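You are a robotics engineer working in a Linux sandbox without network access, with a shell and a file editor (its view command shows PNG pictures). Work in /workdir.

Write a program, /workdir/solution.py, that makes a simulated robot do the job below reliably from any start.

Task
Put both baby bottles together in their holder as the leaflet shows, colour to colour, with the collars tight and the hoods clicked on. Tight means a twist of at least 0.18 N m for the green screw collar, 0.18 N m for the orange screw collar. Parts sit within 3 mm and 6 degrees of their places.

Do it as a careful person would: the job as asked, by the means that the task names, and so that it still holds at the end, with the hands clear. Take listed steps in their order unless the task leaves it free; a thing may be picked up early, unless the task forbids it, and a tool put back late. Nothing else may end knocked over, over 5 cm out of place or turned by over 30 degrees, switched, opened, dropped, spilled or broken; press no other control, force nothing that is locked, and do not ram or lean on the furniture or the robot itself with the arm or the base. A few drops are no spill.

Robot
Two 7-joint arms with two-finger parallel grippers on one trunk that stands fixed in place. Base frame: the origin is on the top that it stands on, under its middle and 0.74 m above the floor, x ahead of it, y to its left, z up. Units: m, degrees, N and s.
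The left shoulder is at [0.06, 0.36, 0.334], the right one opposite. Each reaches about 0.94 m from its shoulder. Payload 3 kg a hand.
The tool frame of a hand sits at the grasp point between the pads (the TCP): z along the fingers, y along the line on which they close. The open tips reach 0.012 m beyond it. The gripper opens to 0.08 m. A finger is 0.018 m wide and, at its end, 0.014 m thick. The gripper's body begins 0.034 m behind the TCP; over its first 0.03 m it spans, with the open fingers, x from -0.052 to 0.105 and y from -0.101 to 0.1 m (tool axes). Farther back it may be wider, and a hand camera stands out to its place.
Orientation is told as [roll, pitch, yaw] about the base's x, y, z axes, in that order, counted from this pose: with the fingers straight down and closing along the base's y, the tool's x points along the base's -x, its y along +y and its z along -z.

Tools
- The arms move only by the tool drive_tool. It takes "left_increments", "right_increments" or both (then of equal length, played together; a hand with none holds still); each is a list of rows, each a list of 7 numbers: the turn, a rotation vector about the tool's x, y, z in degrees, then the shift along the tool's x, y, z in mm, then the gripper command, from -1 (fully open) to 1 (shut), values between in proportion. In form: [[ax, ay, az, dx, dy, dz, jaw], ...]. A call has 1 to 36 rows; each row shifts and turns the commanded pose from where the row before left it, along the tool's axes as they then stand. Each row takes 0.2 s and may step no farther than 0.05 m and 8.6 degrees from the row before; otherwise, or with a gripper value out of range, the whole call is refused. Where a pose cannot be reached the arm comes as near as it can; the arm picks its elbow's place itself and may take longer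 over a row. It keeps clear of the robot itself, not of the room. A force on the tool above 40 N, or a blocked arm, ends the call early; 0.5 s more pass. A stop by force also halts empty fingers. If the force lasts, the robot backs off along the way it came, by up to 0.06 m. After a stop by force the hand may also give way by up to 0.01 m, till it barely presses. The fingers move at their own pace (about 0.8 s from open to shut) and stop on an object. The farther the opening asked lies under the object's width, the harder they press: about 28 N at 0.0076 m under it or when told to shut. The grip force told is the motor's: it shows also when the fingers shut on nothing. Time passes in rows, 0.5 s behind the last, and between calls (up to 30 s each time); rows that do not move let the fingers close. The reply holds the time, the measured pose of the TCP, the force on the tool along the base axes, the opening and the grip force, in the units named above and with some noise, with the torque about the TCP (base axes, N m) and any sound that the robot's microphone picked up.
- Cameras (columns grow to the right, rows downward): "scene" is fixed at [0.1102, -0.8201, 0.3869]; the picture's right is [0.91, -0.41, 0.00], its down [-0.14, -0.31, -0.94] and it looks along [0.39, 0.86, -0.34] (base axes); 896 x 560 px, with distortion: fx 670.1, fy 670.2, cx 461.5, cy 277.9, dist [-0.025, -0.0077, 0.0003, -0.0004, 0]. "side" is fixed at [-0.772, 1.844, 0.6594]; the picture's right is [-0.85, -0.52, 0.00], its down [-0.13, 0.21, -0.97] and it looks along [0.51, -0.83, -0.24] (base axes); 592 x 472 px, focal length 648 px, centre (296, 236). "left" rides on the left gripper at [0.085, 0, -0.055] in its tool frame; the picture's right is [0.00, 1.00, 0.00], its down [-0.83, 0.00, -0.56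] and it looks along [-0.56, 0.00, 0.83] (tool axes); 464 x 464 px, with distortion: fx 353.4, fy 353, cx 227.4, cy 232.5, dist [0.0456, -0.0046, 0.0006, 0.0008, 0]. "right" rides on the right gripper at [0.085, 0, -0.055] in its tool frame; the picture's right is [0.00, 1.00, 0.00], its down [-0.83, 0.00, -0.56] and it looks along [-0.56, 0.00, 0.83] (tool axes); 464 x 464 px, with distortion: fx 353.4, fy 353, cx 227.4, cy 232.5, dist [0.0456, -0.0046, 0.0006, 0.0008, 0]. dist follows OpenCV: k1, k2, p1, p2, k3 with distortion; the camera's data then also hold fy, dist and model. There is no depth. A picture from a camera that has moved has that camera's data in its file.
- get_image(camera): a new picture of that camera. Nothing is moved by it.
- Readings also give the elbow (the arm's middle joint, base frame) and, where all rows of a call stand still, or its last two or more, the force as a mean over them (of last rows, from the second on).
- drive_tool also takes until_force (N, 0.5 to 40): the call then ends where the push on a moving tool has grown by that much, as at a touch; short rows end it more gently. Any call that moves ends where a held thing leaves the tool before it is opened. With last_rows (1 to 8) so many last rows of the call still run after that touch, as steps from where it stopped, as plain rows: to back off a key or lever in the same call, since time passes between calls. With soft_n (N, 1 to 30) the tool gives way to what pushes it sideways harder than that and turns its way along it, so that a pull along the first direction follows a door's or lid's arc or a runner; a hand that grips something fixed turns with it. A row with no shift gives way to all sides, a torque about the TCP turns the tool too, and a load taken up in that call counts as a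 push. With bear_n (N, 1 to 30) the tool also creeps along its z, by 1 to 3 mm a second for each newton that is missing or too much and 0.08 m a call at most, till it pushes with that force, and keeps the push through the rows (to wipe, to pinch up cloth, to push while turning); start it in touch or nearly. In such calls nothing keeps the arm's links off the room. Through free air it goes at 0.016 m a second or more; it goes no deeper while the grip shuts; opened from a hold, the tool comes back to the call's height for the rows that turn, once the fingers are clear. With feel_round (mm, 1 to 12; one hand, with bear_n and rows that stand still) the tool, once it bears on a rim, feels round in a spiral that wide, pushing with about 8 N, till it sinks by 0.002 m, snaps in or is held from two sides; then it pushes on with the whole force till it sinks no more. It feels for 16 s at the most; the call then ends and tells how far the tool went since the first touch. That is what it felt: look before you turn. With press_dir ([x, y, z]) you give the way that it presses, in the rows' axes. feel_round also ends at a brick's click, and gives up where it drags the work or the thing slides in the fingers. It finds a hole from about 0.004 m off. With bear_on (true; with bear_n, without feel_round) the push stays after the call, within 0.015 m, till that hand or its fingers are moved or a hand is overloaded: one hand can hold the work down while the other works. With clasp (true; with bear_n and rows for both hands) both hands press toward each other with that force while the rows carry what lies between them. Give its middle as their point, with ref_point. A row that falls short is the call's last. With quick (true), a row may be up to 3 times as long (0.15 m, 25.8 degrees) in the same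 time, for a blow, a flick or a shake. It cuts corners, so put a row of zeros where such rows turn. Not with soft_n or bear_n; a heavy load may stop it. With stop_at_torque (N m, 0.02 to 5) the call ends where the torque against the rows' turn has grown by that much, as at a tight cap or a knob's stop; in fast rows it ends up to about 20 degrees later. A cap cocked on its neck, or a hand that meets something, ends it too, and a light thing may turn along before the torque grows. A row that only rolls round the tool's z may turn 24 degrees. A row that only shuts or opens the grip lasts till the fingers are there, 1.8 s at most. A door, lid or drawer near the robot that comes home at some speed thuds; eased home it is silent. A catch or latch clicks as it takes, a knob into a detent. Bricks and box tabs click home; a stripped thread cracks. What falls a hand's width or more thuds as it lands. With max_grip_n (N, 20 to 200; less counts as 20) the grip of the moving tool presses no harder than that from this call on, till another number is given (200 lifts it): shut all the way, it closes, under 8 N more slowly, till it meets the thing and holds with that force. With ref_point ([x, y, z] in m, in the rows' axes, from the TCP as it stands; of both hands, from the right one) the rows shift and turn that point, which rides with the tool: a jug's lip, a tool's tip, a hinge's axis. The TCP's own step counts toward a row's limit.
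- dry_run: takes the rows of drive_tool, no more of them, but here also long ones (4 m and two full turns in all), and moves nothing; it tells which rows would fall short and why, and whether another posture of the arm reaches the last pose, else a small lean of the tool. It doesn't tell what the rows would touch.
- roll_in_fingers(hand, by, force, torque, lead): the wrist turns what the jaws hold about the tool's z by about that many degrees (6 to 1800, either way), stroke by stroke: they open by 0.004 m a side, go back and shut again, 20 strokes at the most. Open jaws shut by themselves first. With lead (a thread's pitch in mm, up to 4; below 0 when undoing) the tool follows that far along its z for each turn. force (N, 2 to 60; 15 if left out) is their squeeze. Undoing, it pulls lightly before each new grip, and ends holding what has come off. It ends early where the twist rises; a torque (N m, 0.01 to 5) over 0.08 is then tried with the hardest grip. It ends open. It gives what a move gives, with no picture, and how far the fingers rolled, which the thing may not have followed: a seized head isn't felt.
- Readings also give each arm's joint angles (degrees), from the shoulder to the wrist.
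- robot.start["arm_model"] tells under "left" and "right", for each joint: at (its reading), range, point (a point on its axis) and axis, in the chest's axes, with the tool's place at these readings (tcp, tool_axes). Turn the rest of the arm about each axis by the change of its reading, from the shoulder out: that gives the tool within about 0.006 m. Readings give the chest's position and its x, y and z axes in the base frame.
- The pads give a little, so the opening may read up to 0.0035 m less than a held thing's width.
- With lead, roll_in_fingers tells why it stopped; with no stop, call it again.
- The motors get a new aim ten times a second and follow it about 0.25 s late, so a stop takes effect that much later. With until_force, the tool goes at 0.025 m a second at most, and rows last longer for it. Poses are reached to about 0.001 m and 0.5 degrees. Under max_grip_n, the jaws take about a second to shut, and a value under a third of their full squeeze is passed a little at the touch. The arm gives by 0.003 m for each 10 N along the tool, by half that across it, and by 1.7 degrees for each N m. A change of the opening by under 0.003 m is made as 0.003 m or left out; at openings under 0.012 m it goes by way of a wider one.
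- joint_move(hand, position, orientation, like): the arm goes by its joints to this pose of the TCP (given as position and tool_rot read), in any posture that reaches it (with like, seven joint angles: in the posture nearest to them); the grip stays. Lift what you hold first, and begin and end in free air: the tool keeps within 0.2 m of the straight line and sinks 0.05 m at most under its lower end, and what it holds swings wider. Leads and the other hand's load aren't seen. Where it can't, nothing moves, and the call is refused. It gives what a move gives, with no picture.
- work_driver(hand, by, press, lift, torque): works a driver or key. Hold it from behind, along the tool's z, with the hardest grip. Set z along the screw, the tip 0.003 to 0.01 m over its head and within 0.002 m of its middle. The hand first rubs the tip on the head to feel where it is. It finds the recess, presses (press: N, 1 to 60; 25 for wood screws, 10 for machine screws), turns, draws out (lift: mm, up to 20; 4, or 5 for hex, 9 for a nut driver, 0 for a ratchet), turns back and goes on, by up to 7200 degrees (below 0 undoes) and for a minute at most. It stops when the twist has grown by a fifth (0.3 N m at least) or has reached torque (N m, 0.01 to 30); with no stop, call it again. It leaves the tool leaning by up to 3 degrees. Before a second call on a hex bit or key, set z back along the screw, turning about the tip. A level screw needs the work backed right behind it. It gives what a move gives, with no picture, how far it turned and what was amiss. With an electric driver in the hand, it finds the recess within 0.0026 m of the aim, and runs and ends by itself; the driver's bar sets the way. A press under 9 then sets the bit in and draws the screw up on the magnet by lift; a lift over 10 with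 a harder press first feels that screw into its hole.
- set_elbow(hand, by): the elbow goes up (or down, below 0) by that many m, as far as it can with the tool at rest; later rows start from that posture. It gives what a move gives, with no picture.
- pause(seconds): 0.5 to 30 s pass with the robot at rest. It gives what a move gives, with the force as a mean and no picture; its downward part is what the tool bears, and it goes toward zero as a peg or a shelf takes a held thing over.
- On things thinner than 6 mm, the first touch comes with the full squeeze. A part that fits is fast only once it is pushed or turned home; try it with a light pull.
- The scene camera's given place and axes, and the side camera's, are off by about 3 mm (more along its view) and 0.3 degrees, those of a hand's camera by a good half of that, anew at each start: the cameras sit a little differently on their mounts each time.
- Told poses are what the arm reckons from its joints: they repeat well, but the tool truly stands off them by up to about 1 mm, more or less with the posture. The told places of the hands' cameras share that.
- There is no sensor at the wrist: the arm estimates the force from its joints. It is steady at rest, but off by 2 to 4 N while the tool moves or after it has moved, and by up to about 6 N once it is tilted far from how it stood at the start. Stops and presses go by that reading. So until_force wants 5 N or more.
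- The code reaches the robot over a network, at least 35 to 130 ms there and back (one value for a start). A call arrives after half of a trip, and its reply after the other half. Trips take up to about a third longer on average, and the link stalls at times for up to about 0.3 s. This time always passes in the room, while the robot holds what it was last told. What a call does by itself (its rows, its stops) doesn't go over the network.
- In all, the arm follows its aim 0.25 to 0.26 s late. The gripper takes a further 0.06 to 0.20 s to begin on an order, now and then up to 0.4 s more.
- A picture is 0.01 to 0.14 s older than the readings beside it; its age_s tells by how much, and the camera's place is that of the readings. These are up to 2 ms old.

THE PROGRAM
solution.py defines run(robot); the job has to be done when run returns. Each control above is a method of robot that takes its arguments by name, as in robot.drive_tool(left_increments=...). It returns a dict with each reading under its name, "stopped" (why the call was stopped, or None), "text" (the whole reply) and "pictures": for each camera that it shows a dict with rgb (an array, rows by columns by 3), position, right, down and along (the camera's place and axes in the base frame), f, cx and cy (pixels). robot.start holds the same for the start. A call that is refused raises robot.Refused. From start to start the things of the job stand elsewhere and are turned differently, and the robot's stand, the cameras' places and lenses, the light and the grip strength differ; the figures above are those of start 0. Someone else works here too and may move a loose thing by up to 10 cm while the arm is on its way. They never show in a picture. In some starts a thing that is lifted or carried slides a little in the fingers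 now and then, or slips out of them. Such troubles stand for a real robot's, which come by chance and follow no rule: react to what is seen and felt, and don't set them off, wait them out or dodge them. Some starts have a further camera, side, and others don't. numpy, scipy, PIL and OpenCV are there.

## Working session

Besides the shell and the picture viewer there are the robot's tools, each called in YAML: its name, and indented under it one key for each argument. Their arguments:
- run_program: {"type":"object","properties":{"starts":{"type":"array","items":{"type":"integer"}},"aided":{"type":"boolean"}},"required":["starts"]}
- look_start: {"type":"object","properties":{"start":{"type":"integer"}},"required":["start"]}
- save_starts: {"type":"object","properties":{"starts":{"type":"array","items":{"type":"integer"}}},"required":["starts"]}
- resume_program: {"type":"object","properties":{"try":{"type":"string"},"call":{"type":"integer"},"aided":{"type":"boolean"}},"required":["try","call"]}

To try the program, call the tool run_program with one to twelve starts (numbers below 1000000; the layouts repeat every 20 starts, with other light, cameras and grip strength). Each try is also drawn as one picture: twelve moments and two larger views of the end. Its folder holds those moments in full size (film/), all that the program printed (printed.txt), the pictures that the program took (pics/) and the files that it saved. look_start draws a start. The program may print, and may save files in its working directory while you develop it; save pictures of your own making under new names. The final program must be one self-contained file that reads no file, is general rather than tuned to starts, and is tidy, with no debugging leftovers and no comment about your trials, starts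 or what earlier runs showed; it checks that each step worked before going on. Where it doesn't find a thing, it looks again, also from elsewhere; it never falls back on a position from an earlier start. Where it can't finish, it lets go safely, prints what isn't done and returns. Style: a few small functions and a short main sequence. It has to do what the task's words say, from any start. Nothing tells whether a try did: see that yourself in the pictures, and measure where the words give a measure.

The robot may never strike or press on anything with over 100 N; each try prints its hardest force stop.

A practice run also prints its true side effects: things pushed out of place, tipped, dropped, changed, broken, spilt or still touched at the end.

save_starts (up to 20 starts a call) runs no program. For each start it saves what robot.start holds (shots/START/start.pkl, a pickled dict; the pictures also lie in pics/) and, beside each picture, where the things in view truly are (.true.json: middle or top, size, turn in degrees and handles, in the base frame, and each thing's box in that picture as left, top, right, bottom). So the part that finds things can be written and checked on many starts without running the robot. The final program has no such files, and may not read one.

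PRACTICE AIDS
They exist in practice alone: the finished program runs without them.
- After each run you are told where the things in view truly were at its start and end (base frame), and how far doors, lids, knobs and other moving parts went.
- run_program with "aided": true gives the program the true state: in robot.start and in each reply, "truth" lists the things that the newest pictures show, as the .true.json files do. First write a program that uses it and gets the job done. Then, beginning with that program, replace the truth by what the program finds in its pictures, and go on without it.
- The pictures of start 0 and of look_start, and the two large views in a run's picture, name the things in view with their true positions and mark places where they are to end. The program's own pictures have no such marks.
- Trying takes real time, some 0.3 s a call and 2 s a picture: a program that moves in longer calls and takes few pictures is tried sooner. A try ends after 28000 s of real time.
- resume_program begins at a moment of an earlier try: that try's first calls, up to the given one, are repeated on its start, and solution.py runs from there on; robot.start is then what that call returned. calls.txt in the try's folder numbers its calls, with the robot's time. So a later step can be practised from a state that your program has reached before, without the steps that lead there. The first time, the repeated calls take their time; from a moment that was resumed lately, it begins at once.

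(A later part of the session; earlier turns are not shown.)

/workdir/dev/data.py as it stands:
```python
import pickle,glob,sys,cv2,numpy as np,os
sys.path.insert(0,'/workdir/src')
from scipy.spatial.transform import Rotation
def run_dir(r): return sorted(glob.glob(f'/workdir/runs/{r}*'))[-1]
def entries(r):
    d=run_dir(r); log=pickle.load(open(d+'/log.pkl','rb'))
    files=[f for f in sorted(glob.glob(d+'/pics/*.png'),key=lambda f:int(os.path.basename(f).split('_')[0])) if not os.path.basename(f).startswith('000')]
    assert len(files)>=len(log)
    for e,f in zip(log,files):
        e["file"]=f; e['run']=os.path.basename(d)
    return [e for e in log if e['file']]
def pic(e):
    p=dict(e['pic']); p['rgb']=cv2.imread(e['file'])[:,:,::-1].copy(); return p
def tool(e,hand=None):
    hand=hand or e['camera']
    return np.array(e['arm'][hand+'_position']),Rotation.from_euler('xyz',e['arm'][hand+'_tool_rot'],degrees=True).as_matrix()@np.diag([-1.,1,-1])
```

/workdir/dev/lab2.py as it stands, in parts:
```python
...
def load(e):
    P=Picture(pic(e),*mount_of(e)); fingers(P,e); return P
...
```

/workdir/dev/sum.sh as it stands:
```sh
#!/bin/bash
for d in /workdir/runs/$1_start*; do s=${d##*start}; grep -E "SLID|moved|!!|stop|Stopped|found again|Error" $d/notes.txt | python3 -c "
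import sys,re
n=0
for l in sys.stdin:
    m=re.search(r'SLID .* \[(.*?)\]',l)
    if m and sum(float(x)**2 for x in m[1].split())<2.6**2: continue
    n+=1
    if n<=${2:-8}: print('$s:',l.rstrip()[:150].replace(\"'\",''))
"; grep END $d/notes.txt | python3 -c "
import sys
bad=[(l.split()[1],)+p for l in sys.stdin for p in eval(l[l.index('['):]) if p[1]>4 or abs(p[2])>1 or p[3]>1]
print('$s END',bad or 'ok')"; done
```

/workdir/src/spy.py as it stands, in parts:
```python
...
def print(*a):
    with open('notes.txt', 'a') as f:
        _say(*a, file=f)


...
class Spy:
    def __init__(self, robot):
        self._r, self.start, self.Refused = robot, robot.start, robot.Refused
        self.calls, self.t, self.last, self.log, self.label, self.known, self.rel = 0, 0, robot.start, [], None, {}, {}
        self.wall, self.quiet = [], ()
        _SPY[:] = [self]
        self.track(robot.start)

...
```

run_program:
  starts: [19,20,21,22,23,24,25,26,27,28,29,30]
  aided: true

```text
start 19: the program ran to its end; ended at 678 s after 445 calls; force stops 0; side effects: none; picture: runs/026_start19/film.png
truly, at the start (base frame, m): twin bottle holder middle [0.378, 0.052, 0.019], turned 74.0 degrees; green baby bottle middle [0.418, 0.458, 0.062], turned -92.0 degrees; blue vent tube middle [0.415, 0.373, 0.056], turned -92.0 degrees; white vent ring middle [0.413, 0.288, 0.015], turned -92.0 degrees; baby bottle teat middle [0.298, 0.292, 0.023], turned -92.0 degrees; orange baby bottle middle [0.415, -0.347, 0.062], turned -90.0 degrees; blue vent tube middle [0.415, -0.262, 0.056], turned -90.0 degrees; white vent ring middle [0.415, -0.177, 0.015], turned -90.0 degrees; baby bottle teat middle [0.3, -0.177, 0.023], turned -90.0 degrees; green screw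 collar middle [0.3, 0.377, 0.017], turned -92.0 degrees; green teat hood middle [0.303, 0.462, 0.029], turned -92.0 degrees; orange screw collar middle [0.3, -0.262, 0.017], turned -90.0 degrees; orange teat hood middle [0.3, -0.347, 0.029], turned -90.0 degrees; teal t-shirt middle [0.613, -0.36, 0.032], its own corners (two of the hem, then the upper outer ends) [[0.534, -0.365, 0.001], [0.606, -0.357, 0.001], [0.662, -0.459, 0.001], [0.558, -0.284, 0.001]], the middle of its top edge [0.697, -0.383, 0.005], 21% lying open; first bottle tray middle [0.355, 0.375, 0.022], turned -92.0 degrees; baby bottle leaflet middle [0.623, 0.008, 0.133], turned -92.0 degrees
truly, at the end (base frame, m): twin bottle holder middle [0.377, 0.05, 0.019], turned 73.0 degrees; green baby bottle middle [0.36, -0.004, 0.067], turned -176.0 degrees; blue vent tube middle [0.361, -0.004, 0.089], turned -150.0 degrees; white vent ring middle [0.361, -0.004, 0.13], turned -93.0 degrees; baby bottle teat middle [0.361, -0.004, 0.151], turned -93.0 degrees; orange baby bottle middle [0.393, 0.105, 0.067], turned -66.0 degrees; blue vent tube middle [0.393, 0.104, 0.089], turned -50.0 degrees; white vent ring middle [0.393, 0.105, 0.13], turned -80.0 degrees; baby bottle teat middle [0.393, 0.105, 0.151], turned -81.0 degrees; green screw collar middle [0.36, -0.004, 0.125], turned 55.0 degrees; green teat hood middle [0.36, -0.004, 0.152], turned 160.0 degrees; orange screw collar middle [0.393, 0.105, 0.125], turned 88.0 degrees; orange teat hood middle [0.393, 0.105, 0.152], turned -88.0 degrees; first bottle tray middle [0.355, 0.375, 0.022], turned -92.0 degrees; second bottle tray middle [0.355, -0.262, 0.022], turned -90.0 degrees; teal t-shirt middle [0.613, -0.36, 0.032], its own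 corners (two of the hem, then the upper outer ends) [[0.534, -0.365, 0.001], [0.606, -0.357, 0.001], [0.662, -0.459, 0.001], [0.558, -0.284, 0.001]], the middle of its top edge [0.697, -0.383, 0.005], 21% lying open

start 20: the program ran to its end; ended at 697 s after 462 calls; force stops 0; side effects: none; picture: runs/026_start20/film.png
truly, at the start (base frame, m): twin bottle holder middle [0.347, 0.076, 0.019], turned 92.0 degrees; green baby bottle middle [0.35, 0.448, 0.062], turned -84.0 degrees; blue vent tube middle [0.359, 0.364, 0.056], turned -84.0 degrees; white vent ring middle [0.368, 0.279, 0.015], turned -84.0 degrees; baby bottle teat middle [0.253, 0.267, 0.023], turned -84.0 degrees; orange baby bottle middle [0.361, -0.365, 0.062], turned -93.0 degrees; blue vent tube middle [0.365, -0.28, 0.056], turned -93.0 degrees; white vent ring middle [0.369, -0.195, 0.015], turned -93.0 degrees; baby bottle teat middle [0.254, -0.19, 0.023], turned -93.0 degrees; green screw collar middle [0.244, 0.351, 0.017], turned -84.0 degrees; green teat hood middle [0.235, 0.436, 0.029], turned -84.0 degrees; orange screw collar middle [0.25, -0.275, 0.017], turned -93.0 degrees; orange teat hood middle [0.246, -0.36, 0.029], turned -93.0 degrees; teal t-shirt middle [0.563, -0.36, 0.032], its own corners (two of the hem, then the upper outer ends) [[0.484, -0.365, 0.001], [0.556, -0.357, 0.001], [0.612, -0.459, 0.001], [0.508, -0.284, 0.001]], the middle of its top edge [0.647, -0.383, 0.005], 21% lying open; baby bottle leaflet middle [0.575, 0.05, 0.133], turned -90.0 degrees; second bottle tray middle [0.305, -0.277, 0.022], turned -93.0 degrees
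truly, at the end (base frame, m): twin bottle holder middle [0.346, 0.076, 0.019], turned 92.0 degrees; green baby bottle middle [0.348, 0.021, 0.067], turned -172.0 degrees; blue vent tube middle [0.347, 0.021, 0.089], turned -132.0 degrees; white vent ring middle [0.348, 0.021, 0.13], turned -89.0 degrees; baby bottle teat middle [0.348, 0.021, 0.151], turned -116.0 degrees; orange baby bottle middle [0.344, 0.133, 0.067], turned -3.0 degrees; blue vent tube middle [0.343, 0.133, 0.089], turned -50.0 degrees; white vent ring middle [0.344, 0.133, 0.13], turned -77.0 degrees; baby bottle teat middle [0.344, 0.133, 0.151], turned -93.0 degrees; green screw collar middle [0.348, 0.021, 0.125], turned 67.0 degrees; green teat hood middle [0.348, 0.021, 0.152], turned 164.0 degrees; orange screw collar middle [0.344, 0.133, 0.125], turned 79.0 degrees; orange teat hood middle [0.344, 0.133, 0.152], turned -110.0 degrees; first bottle tray middle [0.299, 0.357, 0.022], turned -84.0 degrees; teal t-shirt middle [0.563, -0.36, 0.032], its own corners (two of the hem, then the upper outer ends) [[0.484, -0.365, 0.001], [0.556, -0.357, 0.001], [0.612, -0.459, 0.001], [0.508, -0.284, 0.001]], the middle of its top edge [0.647, -0.383, 0.005], 21% lying open; second bottle tray middle [0.305, -0.277, 0.022], turned -93.0 degrees
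45 t74 !! Setback in fetch ('fetch', ('green', 'bottle')) the part slipped out

start 21: the program ran to its end; ended at 355 s after 255 calls; force stops 0; side effects: baby collar green is still touched; picture: runs/026_start21/film.png
truly, at the start (base frame, m): twin bottle holder middle [0.31, 0.009, 0.019], turned 95.0 degrees; green baby bottle middle [0.414, 0.449, 0.062], turned -89.0 degrees; blue vent tube middle [0.416, 0.364, 0.056], turned -89.0 degrees; white vent ring middle [0.418, 0.279, 0.015], turned -89.0 degrees; baby bottle teat middle [0.303, 0.276, 0.023], turned -89.0 degrees; orange baby bottle middle [0.425, -0.421, 0.062], turned -89.0 degrees; blue vent tube middle [0.424, -0.336, 0.056], turned -89.0 degrees; white vent ring middle [0.422, -0.251, 0.015], turned -89.0 degrees; baby bottle teat middle [0.307, -0.253, 0.023], turned -89.0 degrees; green screw collar middle [0.301, 0.361, 0.017], turned -89.0 degrees; green teat hood middle [0.299, 0.446, 0.029], turned -89.0 degrees; orange screw collar middle [0.309, -0.338, 0.017], turned -89.0 degrees; orange teat hood middle [0.31, -0.423, 0.029], turned -89.0 degrees; baby bottle leaflet middle [0.625, 0.0, 0.133], turned -90.0 degrees; teal t-shirt middle [0.613, -0.411, 0.032], its own corners (two of the hem, then the upper outer ends) [[0.534, -0.415, 0.001], [0.606, -0.407, 0.001], [0.662, -0.509, 0.001], [0.558, -0.334, 0.001]], the middle of its top edge [0.697, -0.433, 0.005], 21% lying open; second bottle tray middle [0.364, -0.337, 0.022], turned -89.0 degrees
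truly, at the end (base frame, m): twin bottle holder middle [0.309, 0.009, 0.019], turned 95.0 degrees; green baby bottle middle [0.313, -0.046, 0.067], turned 179.0 degrees; blue vent tube middle [0.313, -0.047, 0.089], turned -147.0 degrees; white vent ring middle [0.313, -0.047, 0.13], turned -103.0 degrees; baby bottle teat middle [0.313, -0.047, 0.151], turned -98.0 degrees; orange baby bottle middle [0.305, 0.064, 0.067], turned 0.0 degrees; blue vent tube middle [0.305, 0.064, 0.089], turned -37.0 degrees; white vent ring middle [0.306, 0.063, 0.13], turned -76.0 degrees; baby bottle teat middle [0.305, 0.064, 0.151], turned -82.0 degrees; green screw collar middle [0.313, -0.047, 0.134], turned -109.0 degrees; green teat hood middle [0.299, 0.446, 0.029], turned -89.0 degrees; orange screw collar middle [0.309, -0.338, 0.017], turned -89.0 degrees; orange teat hood middle [0.31, -0.423, 0.029], turned -89.0 degrees; baby bottle leaflet middle [0.625, 0.0, 0.133], turned -90.0 degrees; second bottle tray middle [0.364, -0.337, 0.022], turned -89.0 degrees; teal t-shirt middle [0.613, -0.411, 0.032], its own corners (two of the hem, then the upper outer ends) [[0.534, -0.415, 0.001], [0.606, -0.407, 0.001], [0.662, -0.509, 0.001], [0.558, -0.334, 0.001]], the middle of its top edge [0.697, -0.433, 0.005], 21% lying open
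 "solution.py", line 1118, in _logged
    r = _drive(self, rows, **o)
  File "solution.py", line 109, in drive
    self.reply = self.robot.drive_tool(**{f'{self.name}_increments': rows[first:first + 20]}, **options)
                 ~~~~~~~~~~~~~~~~~~~~~^^^^^^^^^^^^^^^^^^^^^^^^^^^^^^^^^^^^^^^^^^^^^^^^^^^^^^^^^^^^^^^^^^
  File "solution.py", line 955, in call
    self.track(r)
    ~~~~~~~~~~^^^
  File "solution.py", line 1002, in track
    self.moves = getattr(self, 'moves', 0) + 1
                 ~~~~~~~~~~~~~~~~~~~~~~~~~~^~~
TypeError: unsupported operand type(s) for +: 'function' and 'int'

88 t133 !! Setback in fetch ('fetch', ('green', 'tube')) the part was not where it had been

start 22: the program ran to its end; ended at 215 s after 155 calls; force stops 0; side effects: none; picture: runs/026_start22/film.png
truly, at the start (base frame, m): twin bottle holder middle [0.231, 0.037, 0.019], turned -54.0 degrees; green baby bottle middle [0.36, 0.409, 0.062], turned -89.0 degrees; blue vent tube middle [0.362, 0.324, 0.056], turned -89.0 degrees; white vent ring middle [0.363, 0.239, 0.015], turned -89.0 degrees; baby bottle teat middle [0.248, 0.237, 0.023], turned -89.0 degrees; orange baby bottle middle [0.374, -0.405, 0.062], turned -90.0 degrees; blue vent tube middle [0.374, -0.32, 0.056], turned -90.0 degrees; white vent ring middle [0.375, -0.235, 0.015], turned -90.0 degrees; baby bottle teat middle [0.26, -0.234, 0.023], turned -90.0 degrees; green screw collar middle [0.247, 0.322, 0.017], turned -89.0 degrees; green teat hood middle [0.245, 0.407, 0.029], turned -89.0 degrees; orange screw collar middle [0.259, -0.319, 0.017], turned -90.0 degrees; orange teat hood middle [0.259, -0.404, 0.029], turned -90.0 degrees; teal t-shirt middle [0.563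, -0.411, 0.032], its own corners (two of the hem, then the upper outer ends) [[0.484, -0.415, 0.001], [0.556, -0.407, 0.001], [0.612, -0.509, 0.001], [0.508, -0.334, 0.001]], the middle of its top edge [0.647, -0.433, 0.005], 21% lying open; baby bottle leaflet middle [0.577, -0.005, 0.133], turned -90.0 degrees; first bottle tray middle [0.302, 0.323, 0.022], turned -89.0 degrees
truly, at the end (base frame, m): twin bottle holder middle [0.227, 0.024, 0.019], turned -61.0 degrees; green baby bottle middle [0.199, 0.074, 0.067], turned 172.0 degrees; blue vent tube middle [0.362, 0.324, 0.056], turned -89.0 degrees; white vent ring middle [0.363, 0.239, 0.015], turned -89.0 degrees; baby bottle teat middle [0.248, 0.237, 0.023], turned -89.0 degrees; orange baby bottle middle [0.254, -0.026, 0.067], turned 15.0 degrees; blue vent tube middle [0.374, -0.32, 0.056], turned -90.0 degrees; white vent ring middle [0.375, -0.235, 0.015], turned -90.0 degrees; baby bottle teat middle [0.26, -0.234, 0.023], turned -90.0 degrees; green screw collar middle [0.247, 0.322, 0.017], turned -89.0 degrees; green teat hood middle [0.245, 0.407, 0.029], turned -89.0 degrees; orange screw collar middle [0.259, -0.319, 0.017], turned -90.0 degrees; orange teat hood middle [0.259, -0.404, 0.029], turned -90.0 degrees; first bottle tray middle [0.302, 0.323, 0.022], turned -89.0 degrees; second bottle tray middle [0.314, -0.319, 0.022], turned -90.0 degrees; teal t-shirt middle [0.563, -0.411, 0.032], its own corners (two of the hem, then the upper outer ends) [[0.484, -0.415, 0.001], [0.556, -0.407, 0.001], [0.612, -0.509, 0.001], [0.508, -0.334, 0.001]], the middle of its top edge [0.647, -0.433, 0.005], 21% lying open
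) the part does not go down to its seat
Stopped: the part does not go down to its seat. Not done: put on orange bottle; put on green tube; put on orange tube; put on green ring; put on orange ring; put on green teat; put on orange teat; put on green collar; put on orange collar; tighten green collar; tighten orange collar; put on green hood; put on orange hood; click green hood; click orange hood

start 23: the program ran to its end; ended at 247 s after 175 calls; force stops 0; side effects: none; picture: runs/026_start23/film.png
truly, at the start (base frame, m): twin bottle holder middle [0.364, -0.034, 0.019], turned -60.0 degrees; green baby bottle middle [0.412, 0.41, 0.062], turned -91.0 degrees; blue vent tube middle [0.41, 0.325, 0.056], turned -91.0 degrees; white vent ring middle [0.408, 0.24, 0.015], turned -91.0 degrees; baby bottle teat middle [0.293, 0.243, 0.023], turned -91.0 degrees; orange baby bottle middle [0.414, -0.425, 0.062], turned -89.0 degrees; blue vent tube middle [0.412, -0.341, 0.056], turned -89.0 degrees; white vent ring middle [0.409, -0.256, 0.015], turned -89.0 degrees; baby bottle teat middle [0.294, -0.258, 0.023], turned -89.0 degrees; green screw collar middle [0.295, 0.328, 0.017], turned -91.0 degrees; green teat hood middle [0.297, 0.413, 0.029], turned -91.0 degrees; orange screw collar middle [0.297, -0.343, 0.017], turned -89.0 degrees; orange teat hood middle [0.299, -0.428, 0.029], turned -89.0 degrees; baby bottle leaflet middle [0.624, 0.02, 0.133], turned -90.0 degrees; second bottle tray middle [0.352, -0.342, 0.022], turned -89.0 degrees; teal t-shirt middle [0.613, -0.411, 0.032], its own corners (two of the hem, then the upper outer ends) [[0.534, -0.415, 0.001], [0.606, -0.407, 0.001], [0.662, -0.509, 0.001],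 [0.558, -0.334, 0.001]], the middle of its top edge [0.697, -0.433, 0.005], 21% lying open
truly, at the end (base frame, m): twin bottle holder middle [0.364, -0.034, 0.019], turned -60.0 degrees; green baby bottle middle [0.335, 0.015, 0.067], turned 179.0 degrees; blue vent tube middle [0.334, 0.016, 0.089], turned -131.0 degrees; white vent ring middle [0.334, 0.015, 0.13], turned -95.0 degrees; baby bottle teat middle [0.343, 0.229, 0.023], turned -89.0 degrees; orange baby bottle middle [0.392, -0.082, 0.067], turned 2.0 degrees; blue vent tube middle [0.391, -0.081, 0.089], turned -52.0 degrees; white vent ring middle [0.39, -0.08, 0.13], turned -95.0 degrees; baby bottle teat middle [0.294, -0.258, 0.023], turned -89.0 degrees; green screw collar middle [0.295, 0.328, 0.017], turned -91.0 degrees; green teat hood middle [0.297, 0.413, 0.029], turned -91.0 degrees; orange screw collar middle [0.296, -0.343, 0.017], turned -89.0 degrees; orange teat hood middle [0.299, -0.428, 0.029], turned -89.0 degrees; first bottle tray middle [0.35, 0.326, 0.022], turned -91.0 degrees; second bottle tray middle [0.351, -0.342, 0.022], turned -89.0 degrees; teal t-shirt middle [0.613, -0.411, 0.032], its own corners (two of the hem, then the upper outer ends) [[0.534, -0.415, 0.001], [0.606, -0.407, 0.001], [0.662, -0.509, 0.001], [0.558, -0.334, 0.001]], the middle of its top edge [0.697, -0.433, 0.005], 21% lying open
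 "solution.py", line 1118, in _logged
    r = _drive(self, rows, **o)
  File "solution.py", line 109, in drive
    self.reply = self.robot.drive_tool(**{f'{self.name}_increments': rows[first:first + 20]}, **options)
                 ~~~~~~~~~~~~~~~~~~~~~^^^^^^^^^^^^^^^^^^^^^^^^^^^^^^^^^^^^^^^^^^^^^^^^^^^^^^^^^^^^^^^^^^
  File "solution.py", line 955, in call
    self.track(r)
    ~~~~~~~~~~^^^
  File "solution.py", line 1002, in track
    self.moves = getattr(self, 'moves', 0) + 1
                 ~~~~~~~~~~~~~~~~~~~~~~~~~~^~~
TypeError: unsupported operand type(s) for +: 'function' and 'int'

start 24: the program ran to its end; ended at 352 s after 246 calls; force stops 0; side effects: none; picture: runs/026_start24/film.png
truly, at the start (base frame, m): twin bottle holder middle [0.283, -0.02, 0.019], turned 142.0 degrees; green baby bottle middle [0.431, 0.394, 0.062], turned -91.0 degrees; blue vent tube middle [0.43, 0.309, 0.056], turned -91.0 degrees; white vent ring middle [0.429, 0.224, 0.015], turned -91.0 degrees; baby bottle teat middle [0.314, 0.226, 0.023], turned -91.0 degrees; orange baby bottle middle [0.409, -0.396, 0.062], turned -92.0 degrees; blue vent tube middle [0.411, -0.311, 0.056], turned -92.0 degrees; white vent ring middle [0.414, -0.226, 0.015], turned -92.0 degrees; baby bottle teat middle [0.299, -0.223, 0.023], turned -92.0 degrees; green screw collar middle [0.315, 0.311, 0.017], turned -91.0 degrees; green teat hood middle [0.316, 0.396, 0.029], turned -91.0 degrees; orange screw collar middle [0.296, -0.308, 0.017], turned -92.0 degrees; orange teat hood middle [0.294, -0.393, 0.029], turned -92.0 degrees; teal t-shirt middle [0.613, -0.41, 0.032], its own corners (two of the hem, then the upper outer ends) [[0.534, -0.415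, 0.001], [0.606, -0.407, 0.001], [0.662, -0.509, 0.001], [0.558, -0.334, 0.001]], the middle of its top edge [0.697, -0.433, 0.005], 21% lying open; second bottle tray middle [0.351, -0.309, 0.022], turned -92.0 degrees; baby bottle leaflet middle [0.629, 0.02, 0.133], turned -90.0 degrees
truly, at the end (base frame, m): twin bottle holder middle [0.283, -0.02, 0.019], turned 142.0 degrees; green baby bottle middle [0.328, -0.055, 0.067], turned 177.0 degrees; blue vent tube middle [0.328, -0.054, 0.089], turned -136.0 degrees; white vent ring middle [0.328, -0.054, 0.13], turned -98.0 degrees; baby bottle teat middle [0.327, -0.054, 0.151], turned -102.0 degrees; orange baby bottle middle [0.237, 0.014, 0.067], turned 29.0 degrees; blue vent tube middle [0.237, 0.015, 0.089], turned -36.0 degrees; white vent ring middle [0.237, 0.016, 0.13], turned -78.0 degrees; baby bottle teat middle [0.237, 0.015, 0.151], turned -69.0 degrees; green screw collar middle [0.328, -0.055, 0.132], turned -109.0 degrees; green teat hood middle [0.316, 0.396, 0.029], turned -91.0 degrees; orange screw collar middle [0.357, -0.342, 0.017], turned -95.0 degrees; orange teat hood middle [0.294, -0.393, 0.029], turned -92.0 degrees; second bottle tray middle [0.351, -0.309, 0.022], turned -92.0 degrees; teal t-shirt middle [0.613, -0.41, 0.032], its own corners (two of the hem, then the upper outer ends) [[0.534, -0.415, 0.001], [0.606, -0.407, 0.001], [0.662, -0.509, 0.001], [0.558, -0.334, 0.001]], the middle of its top edge [0.697, -0.433, 0.005], 21% lying open; first bottle tray middle [0.37, 0.31, 0.022], turned -91.0 degrees
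 "solution.py", line 1118, in _logged
    r = _drive(self, rows, **o)
  File "solution.py", line 109, in drive
    self.reply = self.robot.drive_tool(**{f'{self.name}_increments': rows[first:first + 20]}, **options)
                 ~~~~~~~~~~~~~~~~~~~~~^^^^^^^^^^^^^^^^^^^^^^^^^^^^^^^^^^^^^^^^^^^^^^^^^^^^^^^^^^^^^^^^^^
  File "solution.py", line 955, in call
    self.track(r)
    ~~~~~~~~~~^^^
  File "solution.py", line 1002, in track
    self.moves = getattr(self, 'moves', 0) + 1
                 ~~~~~~~~~~~~~~~~~~~~~~~~~~^~~
TypeError: unsupported operand type(s) for +: 'function' and 'int'

start 25: the program ran to its end; ended at 361 s after 260 calls; force stops 0; side effects: baby collar orange is still touched; picture: runs/026_start25/film.png
truly, at the start (base frame, m): twin bottle holder middle [0.23, -0.009, 0.019], turned -176.0 degrees; green baby bottle middle [0.361, 0.384, 0.062], turned -91.0 degrees; blue vent tube middle [0.36, 0.299, 0.056], turned -91.0 degrees; white vent ring middle [0.358, 0.214, 0.015], turned -91.0 degrees; baby bottle teat middle [0.243, 0.216, 0.023], turned -91.0 degrees; orange baby bottle middle [0.374, -0.466, 0.062], turned -88.0 degrees; blue vent tube middle [0.372, -0.382, 0.056], turned -88.0 degrees; white vent ring middle [0.37, -0.297, 0.015], turned -88.0 degrees; baby bottle teat middle [0.255, -0.3, 0.023], turned -88.0 degrees; green screw collar middle [0.245, 0.301, 0.017], turned -91.0 degrees; green teat hood middle [0.246, 0.386, 0.029], turned -91.0 degrees; orange screw collar middle [0.257, -0.385, 0.017], turned -88.0 degrees; orange teat hood middle [0.259, -0.47, 0.029], turned -88.0 degrees; teal t-shirt middle [0.563, -0.46, 0.032], its own corners (two of the hem, then the upper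 outer ends) [[0.484, -0.465, 0.001], [0.556, -0.457, 0.001], [0.612, -0.559, 0.001], [0.508, -0.384, 0.001]], the middle of its top edge [0.647, -0.483, 0.005], 21% lying open; baby bottle leaflet middle [0.576, -0.054, 0.133], turned -90.0 degrees; second bottle tray middle [0.312, -0.383, 0.022], turned -88.0 degrees
truly, at the end (base frame, m): twin bottle holder middle [0.229, -0.009, 0.019], turned -176.0 degrees; green baby bottle middle [0.285, -0.004, 0.067], turned 176.0 degrees; blue vent tube middle [0.285, -0.004, 0.089], turned -139.0 degrees; white vent ring middle [0.285, -0.003, 0.13], turned -103.0 degrees; baby bottle teat middle [0.285, -0.004, 0.151], turned -95.0 degrees; orange baby bottle middle [0.172, -0.014, 0.067], turned 12.0 degrees; blue vent tube middle [0.172, -0.014, 0.089], turned -22.0 degrees; white vent ring middle [0.172, -0.013, 0.13], turned -87.0 degrees; baby bottle teat middle [0.172, -0.013, 0.151], turned -87.0 degrees; green screw collar middle [0.285, -0.004, 0.132], turned -102.0 degrees; green teat hood middle [0.246, 0.386, 0.029], turned -91.0 degrees; orange screw collar middle [0.172, -0.013, 0.155], turned -88.0 degrees; orange teat hood middle [0.259, -0.47, 0.029], turned -88.0 degrees; first bottle tray middle [0.3, 0.3, 0.022], turned -91.0 degrees; baby bottle leaflet middle [0.576, -0.054, 0.133], turned -90.0 degrees; second bottle tray middle [0.312, -0.383, 0.022], turned -88.0 degrees
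 "solution.py", line 1118, in _logged
    r = _drive(self, rows, **o)
  File "solution.py", line 109, in drive
    self.reply = self.robot.drive_tool(**{f'{self.name}_increments': rows[first:first + 20]}, **options)
                 ~~~~~~~~~~~~~~~~~~~~~^^^^^^^^^^^^^^^^^^^^^^^^^^^^^^^^^^^^^^^^^^^^^^^^^^^^^^^^^^^^^^^^^^
  File "solution.py", line 955, in call
    self.track(r)
    ~~~~~~~~~~^^^
  File "solution.py", line 1002, in track
    self.moves = getattr(self, 'moves', 0) + 1
                 ~~~~~~~~~~~~~~~~~~~~~~~~~~^~~
TypeError: unsupported operand type(s) for +: 'function' and 'int'

start 26: the program ran to its end; ended at 623 s after 426 calls; force stops 0; side effects: none; picture: runs/026_start26/film.png
truly, at the start (base frame, m): twin bottle holder middle [0.352, 0.12, 0.019], turned -167.0 degrees; green baby bottle middle [0.422, 0.483, 0.062], turned -91.0 degrees; blue vent tube middle [0.421, 0.398, 0.056], turned -91.0 degrees; white vent ring middle [0.419, 0.313, 0.015], turned -91.0 degrees; baby bottle teat middle [0.304, 0.315, 0.023], turned -91.0 degrees; orange baby bottle middle [0.411, -0.358, 0.062], turned -94.0 degrees; blue vent tube middle [0.417, -0.273, 0.056], turned -94.0 degrees; white vent ring middle [0.424, -0.188, 0.015], turned -94.0 degrees; baby bottle teat middle [0.309, -0.18, 0.023], turned -94.0 degrees; green screw collar middle [0.306, 0.4, 0.017], turned -91.0 degrees; green teat hood middle [0.307, 0.485, 0.029], turned -91.0 degrees; orange screw collar middle [0.303, -0.264, 0.017], turned -94.0 degrees; orange teat hood middle [0.296, -0.349, 0.029], turned -94.0 degrees; baby bottle leaflet middle [0.625, 0.05, 0.133], turned -90.0 degrees; teal t-shirt middle [0.613, -0.361, 0.032], its own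 corners (two of the hem, then the upper outer ends) [[0.534, -0.365, 0.001], [0.606, -0.357, 0.001], [0.662, -0.459, 0.001], [0.558, -0.284, 0.001]], the middle of its top edge [0.697, -0.383, 0.005], 21% lying open; second bottle tray middle [0.357, -0.268, 0.022], turned -94.0 degrees
truly, at the end (base frame, m): twin bottle holder middle [0.352, 0.12, 0.019], turned -166.0 degrees; green baby bottle middle [0.406, 0.134, 0.067], turned -163.0 degrees; blue vent tube middle [0.406, 0.133, 0.089], turned -131.0 degrees; white vent ring middle [0.406, 0.134, 0.13], turned -78.0 degrees; baby bottle teat middle [0.406, 0.134, 0.151], turned -77.0 degrees; orange baby bottle middle [0.298, 0.107, 0.067], turned -61.0 degrees; blue vent tube middle [0.298, 0.108, 0.089], turned -41.0 degrees; white vent ring middle [0.298, 0.108, 0.13], turned -74.0 degrees; baby bottle teat middle [0.298, 0.108, 0.151], turned -73.0 degrees; green screw collar middle [0.406, 0.134, 0.125], turned 59.0 degrees; green teat hood middle [0.406, 0.134, 0.153], turned -178.0 degrees; orange screw collar middle [0.298, 0.107, 0.125], turned 52.0 degrees; orange teat hood middle [0.195, -0.124, 0.025], turned -87.0 degrees; first bottle tray middle [0.361, 0.399, 0.022], turned -91.0 degrees; baby bottle leaflet middle [0.625, 0.05, 0.133], turned -90.0 degrees; second bottle tray middle [0.358, -0.269, 0.022], turned -94.0 degrees
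 "solution.py", line 1118, in _logged
    r = _drive(self, rows, **o)
  File "solution.py", line 109, in drive
    self.reply = self.robot.drive_tool(**{f'{self.name}_increments': rows[first:first + 20]}, **options)
                 ~~~~~~~~~~~~~~~~~~~~~^^^^^^^^^^^^^^^^^^^^^^^^^^^^^^^^^^^^^^^^^^^^^^^^^^^^^^^^^^^^^^^^^^
  File "solution.py", line 955, in call
    self.track(r)
    ~~~~~~~~~~^^^
  File "solution.py", line 1002, in track
    self.moves = getattr(self, 'moves', 0) + 1
                 ~~~~~~~~~~~~~~~~~~~~~~~~~~^~~
TypeError: unsupported operand type(s) for +: 'function' and 'int'

424 t622 !! Setback in carry ('carry', ('orange', 'hood')) the part slipped out

start 27: the program ran to its end; ended at 726 s after 464 calls; force stops 0; side effects: none; picture: runs/026_start27/film.png
truly, at the start (base frame, m): twin bottle holder middle [0.258, 0.013, 0.019], turned -26.0 degrees; green baby bottle middle [0.359, 0.37, 0.062], turned -91.0 degrees; blue vent tube middle [0.357, 0.285, 0.056], turned -91.0 degrees; white vent ring middle [0.356, 0.2, 0.015], turned -91.0 degrees; baby bottle teat middle [0.241, 0.203, 0.023], turned -91.0 degrees; orange baby bottle middle [0.365, -0.469, 0.062], turned -92.0 degrees; blue vent tube middle [0.368, -0.384, 0.056], turned -92.0 degrees; white vent ring middle [0.372, -0.299, 0.015], turned -92.0 degrees; baby bottle teat middle [0.257, -0.295, 0.023], turned -92.0 degrees; green screw collar middle [0.242, 0.288, 0.017], turned -91.0 degrees; green teat hood middle [0.244, 0.373, 0.029], turned -91.0 degrees; orange screw collar middle [0.253, -0.38, 0.017], turned -92.0 degrees; orange teat hood middle [0.25, -0.465, 0.029], turned -92.0 degrees; baby bottle leaflet middle [0.58, -0.052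, 0.133], turned -91.0 degrees; second bottle tray middle [0.308, -0.382, 0.022], turned -92.0 degrees; teal t-shirt middle [0.563, -0.46, 0.032], its own corners (two of the hem, then the upper outer ends) [[0.484, -0.465, 0.001], [0.556, -0.457, 0.001], [0.612, -0.559, 0.001], [0.508, -0.384, 0.001]], the middle of its top edge [0.647, -0.483, 0.005], 21% lying open
truly, at the end (base frame, m): twin bottle holder middle [0.256, 0.013, 0.019], turned -27.0 degrees; green baby bottle middle [0.206, 0.038, 0.067], turned 171.0 degrees; blue vent tube middle [0.205, 0.038, 0.089], turned -142.0 degrees; white vent ring middle [0.206, 0.038, 0.13], turned -112.0 degrees; baby bottle teat middle [0.206, 0.038, 0.151], turned -105.0 degrees; orange baby bottle middle [0.306, -0.012, 0.067], turned -30.0 degrees; blue vent tube middle [0.304, -0.011, 0.089], turned -31.0 degrees; white vent ring middle [0.305, -0.011, 0.13], turned -75.0 degrees; baby bottle teat middle [0.305, -0.011, 0.151], turned -85.0 degrees; green screw collar middle [0.206, 0.038, 0.125], turned 41.0 degrees; green teat hood middle [0.206, 0.038, 0.152], turned -100.0 degrees; orange screw collar middle [0.306, -0.012, 0.125], turned 100.0 degrees; orange teat hood middle [0.306, -0.012, 0.152], turned 12.0 degrees; second bottle tray middle [0.308, -0.382, 0.022], turned -92.0 degrees; teal t-shirt middle [0.563, -0.46, 0.032], its own corners (two of the hem, then the upper outer ends) [[0.484, -0.465, 0.001], [0.556, -0.457, 0.001], [0.612, -0.559, 0.001], [0.508, -0.384, 0.001]], the middle of its top edge [0.647, -0.483, 0.005], 21% lying open; first bottle tray middle [0.297, 0.287, 0.022], turned -91.0 degrees

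start 28: the program ran to its end; ended at 692 s after 448 calls; force stops 0; side effects: none; picture: runs/026_start28/film.png
truly, at the start (base frame, m): twin bottle holder middle [0.33, 0.073, 0.019], turned 44.0 degrees; green baby bottle middle [0.424, 0.496, 0.062], turned -98.0 degrees; blue vent tube middle [0.412, 0.411, 0.056], turned -98.0 degrees; white vent ring middle [0.4, 0.327, 0.015], turned -98.0 degrees; baby bottle teat middle [0.286, 0.343, 0.023], turned -98.0 degrees; orange baby bottle middle [0.407, -0.329, 0.062], turned -92.0 degrees; blue vent tube middle [0.41, -0.244, 0.056], turned -92.0 degrees; white vent ring middle [0.413, -0.159, 0.015], turned -92.0 degrees; baby bottle teat middle [0.298, -0.156, 0.023], turned -92.0 degrees; green screw collar middle [0.298, 0.427, 0.017], turned -98.0 degrees; green teat hood middle [0.31, 0.512, 0.029], turned -98.0 degrees; orange screw collar middle [0.295, -0.241, 0.017], turned -92.0 degrees; orange teat hood middle [0.292, -0.325, 0.029], turned -92.0 degrees; baby bottle leaflet middle [0.626, 0.077, 0.133], turned -91.0 degrees; teal t-shirt middle [0.613, -0.31, 0.032], its own corners (two of the hem, then the upper outer ends) [[0.534, -0.315, 0.001], [0.606, -0.307, 0.001], [0.662, -0.409, 0.001], [0.558, -0.234, 0.001]], the middle of its top edge [0.697, -0.333, 0.005], 21% lying open; second bottle tray middle [0.35, -0.242, 0.022], turned -92.0 degrees
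truly, at the end (base frame, m): twin bottle holder middle [0.33, 0.073, 0.019], turned 44.0 degrees; green baby bottle middle [0.29, 0.034, 0.067], turned -176.0 degrees; blue vent tube middle [0.29, 0.033, 0.089], turned -150.0 degrees; white vent ring middle [0.291, 0.033, 0.13], turned -94.0 degrees; baby bottle teat middle [0.29, 0.033, 0.151], turned -135.0 degrees; orange baby bottle middle [0.369, 0.112, 0.067], turned -68.0 degrees; blue vent tube middle [0.368, 0.112, 0.089], turned -55.0 degrees; white vent ring middle [0.368, 0.112, 0.13], turned -80.0 degrees; baby bottle teat middle [0.369, 0.112, 0.151], turned -69.0 degrees; green screw collar middle [0.29, 0.034, 0.125], turned 49.0 degrees; green teat hood middle [0.29, 0.034, 0.152], turned 156.0 degrees; orange screw collar middle [0.369, 0.112, 0.125], turned 82.0 degrees; orange teat hood middle [0.369, 0.112, 0.152], turned -84.0 degrees; first bottle tray middle [0.353, 0.42, 0.022], turned -98.0 degrees; second bottle tray middle [0.35, -0.242, 0.022], turned -92.0 degrees; teal t-shirt middle [0.613, -0.31, 0.032], its own corners (two of the hem, then the upper outer ends) [[0.534, -0.315, 0.001], [0.606, -0.307, 0.001], [0.662, -0.409, 0.001], [0.558, -0.234, 0.001]], the middle of its top edge [0.697, -0.333, 0.005], 21% lying open

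start 29: the program ran to its end; ended at 300 s after 216 calls; force stops 0; side effects: none; picture: runs/026_start29/film.png
truly, at the start (base frame, m): twin bottle holder middle [0.309, 0.058, 0.019], turned -18.0 degrees; green baby bottle middle [0.406, 0.405, 0.062], turned -88.0 degrees; blue vent tube middle [0.409, 0.32, 0.056], turned -88.0 degrees; white vent ring middle [0.412, 0.235, 0.015], turned -88.0 degrees; baby bottle teat middle [0.297, 0.231, 0.023], turned -88.0 degrees; orange baby bottle middle [0.412, -0.417, 0.062], turned -93.0 degrees; blue vent tube middle [0.416, -0.332, 0.056], turned -93.0 degrees; white vent ring middle [0.42, -0.247, 0.015], turned -93.0 degrees; baby bottle teat middle [0.305, -0.241, 0.023], turned -93.0 degrees; green screw collar middle [0.294, 0.316, 0.017], turned -88.0 degrees; green teat hood middle [0.291, 0.401, 0.029], turned -88.0 degrees; orange screw collar middle [0.301, -0.326, 0.017], turned -93.0 degrees; orange teat hood middle [0.297, -0.411, 0.029], turned -93.0 degrees; teal t-shirt middle [0.613, -0.411, 0.032], its own corners (two of the hem, then the upper outer ends) [[0.534, -0.415, 0.001], [0.606, -0.407, 0.001], [0.662, -0.509, 0.001], [0.558, -0.334, 0.001]], the middle of its top edge [0.697, -0.433, 0.005], 21% lying open; baby bottle leaflet middle [0.627, -0.086, 0.133], turned -88.0 degrees; second bottle tray middle [0.356, -0.329, 0.022], turned -93.0 degrees
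truly, at the end (base frame, m): twin bottle holder middle [0.308, 0.058, 0.019], turned -18.0 degrees; green baby bottle middle [0.254, 0.076, 0.067], turned 179.0 degrees; blue vent tube middle [0.254, 0.077, 0.089], turned -137.0 degrees; white vent ring middle [0.255, 0.077, 0.13], turned -95.0 degrees; baby bottle teat middle [0.254, 0.077, 0.151], turned -84.0 degrees; orange baby bottle middle [0.361, 0.04, 0.067], turned -20.0 degrees; blue vent tube middle [0.36, 0.041, 0.089], turned -44.0 degrees; white vent ring middle [0.361, 0.041, 0.13], turned -83.0 degrees; baby bottle teat middle [0.361, 0.041, 0.151], turned -79.0 degrees; green screw collar middle [0.367, 0.318, 0.017], turned -88.0 degrees; green teat hood middle [0.291, 0.401, 0.029], turned -88.0 degrees; orange screw collar middle [0.301, -0.326, 0.017], turned -93.0 degrees; orange teat hood middle [0.297, -0.411, 0.029], turned -93.0 degrees; first bottle tray middle [0.349, 0.318, 0.022], turned -88.0 degrees; second bottle tray middle [0.356, -0.329, 0.022], turned -93.0 degrees; teal t-shirt middle [0.613, -0.411, 0.032], its own corners (two of the hem, then the upper outer ends) [[0.534, -0.415, 0.001], [0.606, -0.407, 0.001], [0.662, -0.509, 0.001], [0.558, -0.334, 0.001]], the middle of its top edge [0.697, -0.433, 0.005], 21% lying open
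 "solution.py", line 1118, in _logged
    r = _drive(self, rows, **o)
  File "solution.py", line 109, in drive
    self.reply = self.robot.drive_tool(**{f'{self.name}_increments': rows[first:first + 20]}, **options)
                 ~~~~~~~~~~~~~~~~~~~~~^^^^^^^^^^^^^^^^^^^^^^^^^^^^^^^^^^^^^^^^^^^^^^^^^^^^^^^^^^^^^^^^^^
  File "solution.py", line 955, in call
    self.track(r)
    ~~~~~~~~~~^^^
  File "solution.py", line 1002, in track
    self.moves = getattr(self, 'moves', 0) + 1
                 ~~~~~~~~~~~~~~~~~~~~~~~~~~^~~
TypeError: unsupported operand type(s) for +: 'function' and 'int'

start 30: the program ran to its end; ended at 700 s after 459 calls; force stops 0; side effects: none; picture: runs/026_start30/film.png
truly, at the start (base frame, m): twin bottle holder middle [0.301, 0.069, 0.019], turned 177.0 degrees; green baby bottle middle [0.417, 0.484, 0.062], turned -95.0 degrees; blue vent tube middle [0.41, 0.399, 0.056], turned -95.0 degrees; white vent ring middle [0.403, 0.314, 0.015], turned -95.0 degrees; baby bottle teat middle [0.289, 0.324, 0.023], turned -95.0 degrees; orange baby bottle middle [0.408, -0.345, 0.062], turned -92.0 degrees; blue vent tube middle [0.411, -0.26, 0.056], turned -92.0 degrees; white vent ring middle [0.414, -0.176, 0.015], turned -92.0 degrees; baby bottle teat middle [0.299, -0.172, 0.023], turned -92.0 degrees; green screw collar middle [0.296, 0.408, 0.017], turned -95.0 degrees; green teat hood middle [0.302, 0.493, 0.029], turned -95.0 degrees; orange screw collar middle [0.296, -0.257, 0.017], turned -92.0 degrees; orange teat hood middle [0.293, -0.342, 0.029], turned -92.0 degrees; first bottle tray middle [0.35, 0.404, 0.022], turned -95.0 degrees; baby bottle leaflet middle [0.62, 0.084, 0.133], turned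 -88.0 degrees; teal t-shirt middle [0.613, -0.361, 0.032], its own corners (two of the hem, then the upper outer ends) [[0.534, -0.365, 0.001], [0.606, -0.357, 0.001], [0.662, -0.459, 0.001], [0.558, -0.284, 0.001]], the middle of its top edge [0.697, -0.383, 0.005], 21% lying open
truly, at the end (base frame, m): twin bottle holder middle [0.3, 0.07, 0.019], turned 178.0 degrees; green baby bottle middle [0.356, 0.068, 0.067], turned -166.0 degrees; blue vent tube middle [0.356, 0.068, 0.089], turned -147.0 degrees; white vent ring middle [0.356, 0.068, 0.13], turned -84.0 degrees; baby bottle teat middle [0.356, 0.068, 0.151], turned -88.0 degrees; orange baby bottle middle [0.245, 0.071, 0.067], turned -68.0 degrees; blue vent tube middle [0.245, 0.071, 0.089], turned -46.0 degrees; white vent ring middle [0.245, 0.071, 0.13], turned -78.0 degrees; baby bottle teat middle [0.245, 0.071, 0.151], turned -67.0 degrees; green screw collar middle [0.356, 0.068, 0.125], turned 39.0 degrees; green teat hood middle [0.356, 0.068, 0.152], turned 163.0 degrees; orange screw collar middle [0.245, 0.071, 0.125], turned 44.0 degrees; orange teat hood middle [0.245, 0.071, 0.152], turned -49.0 degrees; first bottle tray middle [0.35, 0.404, 0.022], turned -95.0 degrees; second bottle tray middle [0.351, -0.258, 0.022], turned -92.0 degrees; teal t-shirt middle [0.613, -0.361, 0.032], its own corners (two of the hem, then the upper outer ends) [[0.534, -0.365, 0.001], [0.606, -0.357, 0.001], [0.662, -0.459, 0.001], [0.558, -0.284, 0.001]], the middle of its top edge [0.697, -0.383, 0.005], 21% lying open
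```

```bash
cd /workdir; sed -i "s/self.moves = getattr(self, 'moves', 0) + 1/self.moves += 1/; s/self.wall, self.quiet = \[\], ()/self.wall, self.moves = [], 0/" src/spy.py; dev/sum.sh 026 4 | grep -v "END \[" ; head -30 runs/026_start22/notes.txt | cut -c1-170; sed -n 1,6p runs/026_start20/notes.txt | cut -c1-170
```

```text
19: 204   SLID (orange, teat) [0.1 0.1 4.1] tilt 1 z 0.074
19: 389   SLID (green, hood) [-2.7 -0.7 -0.6] tilt 0 z 0.2221
19 END ok
20: 45   stop: stopped in row 5 (left hand): the held thing left the tool; the commanded pose is now the
20: 45 t74 !! Setback in fetch (fetch, (green, bottle)) the part slipped out
20: 49 t78 found again (green, bottle) [0.3514 0.4474 0.004 ]
20: 267   SLID (orange, collar) [-1.9 -0.7  2.1] tilt 1 z 0.224
20 END ok
21: 88 t133 !! Setback in fetch (fetch, (green, tube)) the part was not where it had been
21: TypeError: unsupported operand type(s) for +: function and int
22: 79   SLID (orange, bottle) [-2.8  0.1 21.1] tilt 0 z 0.116
22: 79 t120 !! Setback in lower (lower, (orange, bottle)) the part does not go down to its seat
22: 80   SLID (orange, bottle) [-1.  -1.1  5.1] tilt 1 z 0.1472
22: 88 t131 !! Setback in lower (lower, (orange, bottle)) the part does not go down to its seat
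23: 91   SLID (green, tube) [0.4 0.9 5.7] tilt 0 z 0.2599
23: TypeError: unsupported operand type(s) for +: function and int
24: 92   SLID (green, tube) [ 0.1 -0.7  4.2] tilt 0 z 0.2578
24: TypeError: unsupported operand type(s) for +: function and int
25: TypeError: unsupported operand type(s) for +: function and int
26: 394   SLID (green, hood) [-5.5  0.3  3.4] tilt 0 z 0.2245
26: 424   stop: stopped in row 20 (right hand): the held thing left the tool; the commanded pose is now th
26: 424 t622 !! Setback in carry (carry, (orange, hood)) the part slipped out
26: TypeError: unsupported operand type(s) for +: function and int
27: 141   SLID (green, ring) [0.6 0.4 4.4] tilt 0 z 0.0723
27 END ok
28 END ok
29: TypeError: unsupported operand type(s) for +: function and int
30 END ok
38 t64 survey [(array([1.3, 3.1, 2.3]), array([1.09, 1.01, 0.9 ])), (array([ 0.1, -0.1,  1.8]), array([1.1 , 1.02, 0.89]))] leaflet 0.483 0.48 worst 1.1
47 t75 fetched ('green', 'bottle') w 0.0511 hang [-15.6   0.   84.6] yaw 29 lean 10
51 t81  load ('green', 'bottle') slid [-0.4 -0.  -0.2] tilt 0.0 score 0.48 err [ 0.8 -1.7  0. ]
51 t81  stack green score 0.62 err [0.  0.6]
60 t92 seated ('green', 'bottle') dz -1.4 tilt 0.1 off 0.5 score 0.55 tint 1.00 err [ 0.3 -1.6 -1.4] true tilt 0
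70 t106 fetched ('orange', 'bottle') w 0.0511 hang [-14.7  -0.   84.6] yaw -28 lean 10
74 t112  load ('orange', 'bottle') slid [ 0.8 -0.1 -0.4] tilt 0.0 score 0.53 err [ 0.6 -0.5  0. ]
74 t112  stack orange score 0.67 err [ 0. -2.]
79   SLID ('orange', 'bottle') [-2.8  0.1 21.1] tilt 0 z 0.116
79 t120   touch [ 0.2639 -0.0074  0.116 ] [-1.7 -1.8 10.8]
79 t120 !! Setback in lower ('lower', ('orange', 'bottle')) the part does not go down to its seat
80   SLID ('orange', 'bottle') [-1.  -1.1  5.1] tilt 1 z 0.1472
83 t124  load ('orange', 'bottle') slid [ 0.7 -0.5 -5.8] tilt 0.0 score 0.34 err [ 0.4 -0.5 20.5]
83 t124  stack orange score 0.66 err [ 0.4 -1.6]
88 t131   touch [ 0.2627 -0.01    0.1213] [-0.3  2.   0.2]
88 t131 !! Setback in lower ('lower', ('orange', 'bottle')) the part does not go down to its seat
92 t135  load ('orange', 'bottle') slid [ 0. -0.  0.] tilt 0.0 score 0.32 err [ 0.3  1.3 26.3]
92 t135  stack orange score 0.67 err [ 0.5 -2.1]
93   SLID ('orange', 'bottle') [0.8 1.7 0.5] tilt 1 z 0.2346
97 t142   touch [ 0.2623 -0.0126  0.1216] [-0.8  0.3  2.2]
97 t142 !! Setback in lower ('lower', ('orange', 'bottle')) the part does not go down to its seat
101 t146  load ('orange', 'bottle') slid [ 0.4 -0.4 -2.8] tilt 0.0 score 0.34 err [ 0.8  0.1 24.2]
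101 t146  stack orange score 0.65 err [ 0.2 -1.8]
106 t153   touch [ 0.2604 -0.015   0.1214] [ 0.4 -0.4  1.4]
106 t153 !! Setback in lower ('lower', ('orange', 'bottle')) the part does not go down to its seat
108   SLID ('orange', 'bottle') [-1.5 -1.1  0. ] tilt 0 z 0.1509
110 t157  load ('orange', 'bottle') slid [ 0.5 -0.3 -2.5] tilt 0.0 score 0.35 err [ 0.7 -0.2 24.6]
110 t157  stack orange score 0.66 err [ 0.9 -2. ]
115 t164   touch [ 0.2599 -0.0165  0.1215] [-1.1 -0.6  1.2]
115 t164 !! Setback in lower ('lower', ('orange', 'bottle')) the part does not go down to its seat
36 t64 survey [(array([-0.2,  2.5,  3.8]), array([1.04, 1.01, 0.94])), (array([-1.3,  1.2,  3. ]), array([1.05, 1.02, 0.92]))] leaflet 0.481 0.478 worst 3.6
45   stop: stopped in row 5 (left hand): the held thing left the tool; the commanded pose is now the 
45 t74 !! Setback in fetch ('fetch', ('green', 'bottle')) the part slipped out
49 t78 found again ('green', 'bottle') [0.3514 0.4474 0.004 ]
58 t90 fetched ('green', 'bottle') w 0.0506 hang [-15.5   0.   84.7] yaw 36 lean 10
61   SLID ('green', 'bottle') [-0.1  0.5  2.2] tilt 1 z 0.1579
```

```bash
cd /workdir/dev; python3 - <<'E'
from data import *
es=entries('025_start19')
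print(es[-2]['truth']['green','bottle']); print(es[-2]['truth']['green','tube'])
S=pickle.load(open('/workdir/shots/0/start.pkl','rb'))
print(S['arm_model']['left']['range'])
for r in sorted(glob.glob('/workdir/runs/0[12]*/log.pkl')):
    try: log=pickle.load(open(r,'rb'))
    except Exception as x: continue
    seen={}
    for e in log:
        for k,t in e.get('truth',{}).items():
            if isinstance(k,tuple) and t.get('tilt',0)>20: seen[k]=(t['centre'],t['tilt'],e['call'])
    if seen: print(r[14:27],seen)
E
sed -n 1,12p /workdir/runs/026_start21/notes.txt | cut -c1-160
```

```text
{'name': 'green baby bottle', 'centre': [0.379, -0.137, 0.236], 'size': [0.052, 0.052, 0.116], 'yaw': -128.0, 'tilt': 6, 'foot_top_z': [0.175, 0.297]}
{'name': 'blue vent tube', 'centre': [0.382, -0.136, 0.258], 'size': [0.038, 0.038, 0.104], 'yaw': -99.0, 'tilt': 6, 'foot_top_z': [0.204, 0.311]}
[[-164.0, 164.0], [-99.0, 99.0], [-164.0, 164.0], [6.0, 174.0], [-164.0, 164.0], [-33.0, 179.0], [-209.0, 119.0]]
022_start8/lo {('green', 'teat'): ([0.372, 0.066, 0.021], 98, 404)}
022_start9/lo {('green', 'teat'): ([0.067, 0.021, 0.011], 114, 447)}
35 t61 survey [(array([-0.5,  2.5,  1.1]), array([1.06, 1.01, 0.93])), (array([-0.9,  1.2, -3.2]), array([1.07, 0.99, 0.94]))] leaflet 0.531 0.528 worst 1.8
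44 t72 fetched ('green', 'bottle') w 0.0506 hang [-0.8 -0.  86.5] yaw 35 lean 0
48 t79  load ('green', 'bottle') slid [ 0.2 -0.4 -0.1] tilt 0.0 score 0.53 err [ 0.5 -1.  -0.3]
48 t79  stack green score 0.69 err [-0.5 -1.5]
57 t90 seated ('green', 'bottle') dz -1.1 tilt 0.1 off 0.5 score 0.52 tint 0.79 err [-0.1 -1.1 -1.1] true tilt 0
67 t105 fetched ('orange', 'bottle') w 0.0508 hang [-0.5 -0.  86.7] yaw -29 lean 0
71 t112  load ('orange', 'bottle') slid [-0.   0.4 -0.9] tilt 0.0 score 0.44 err [ 2.3  1.3 -0.6]
71 t112  stack orange score 0.61 err [1.5 1.5]
80 t123 seated ('orange', 'bottle') dz -0.7 tilt 0.4 off 0.5 score 0.50 tint 0.99 err [ 0.6  0.2 -0.7] true tilt 0
88 t133 !! Setback in fetch ('fetch', ('green', 'tube')) the part was not where it had been
98 t143 fetched ('green', 'tube') w 0.0118 hang [  1.5  -0.  105.4] yaw 1 lean 0
102 t149  load ('green', 'tube') slid [ 0.2 -0.6 -1.9] tilt 1.5 score 0.49 err [-0.7  0.4 -1.5]
```

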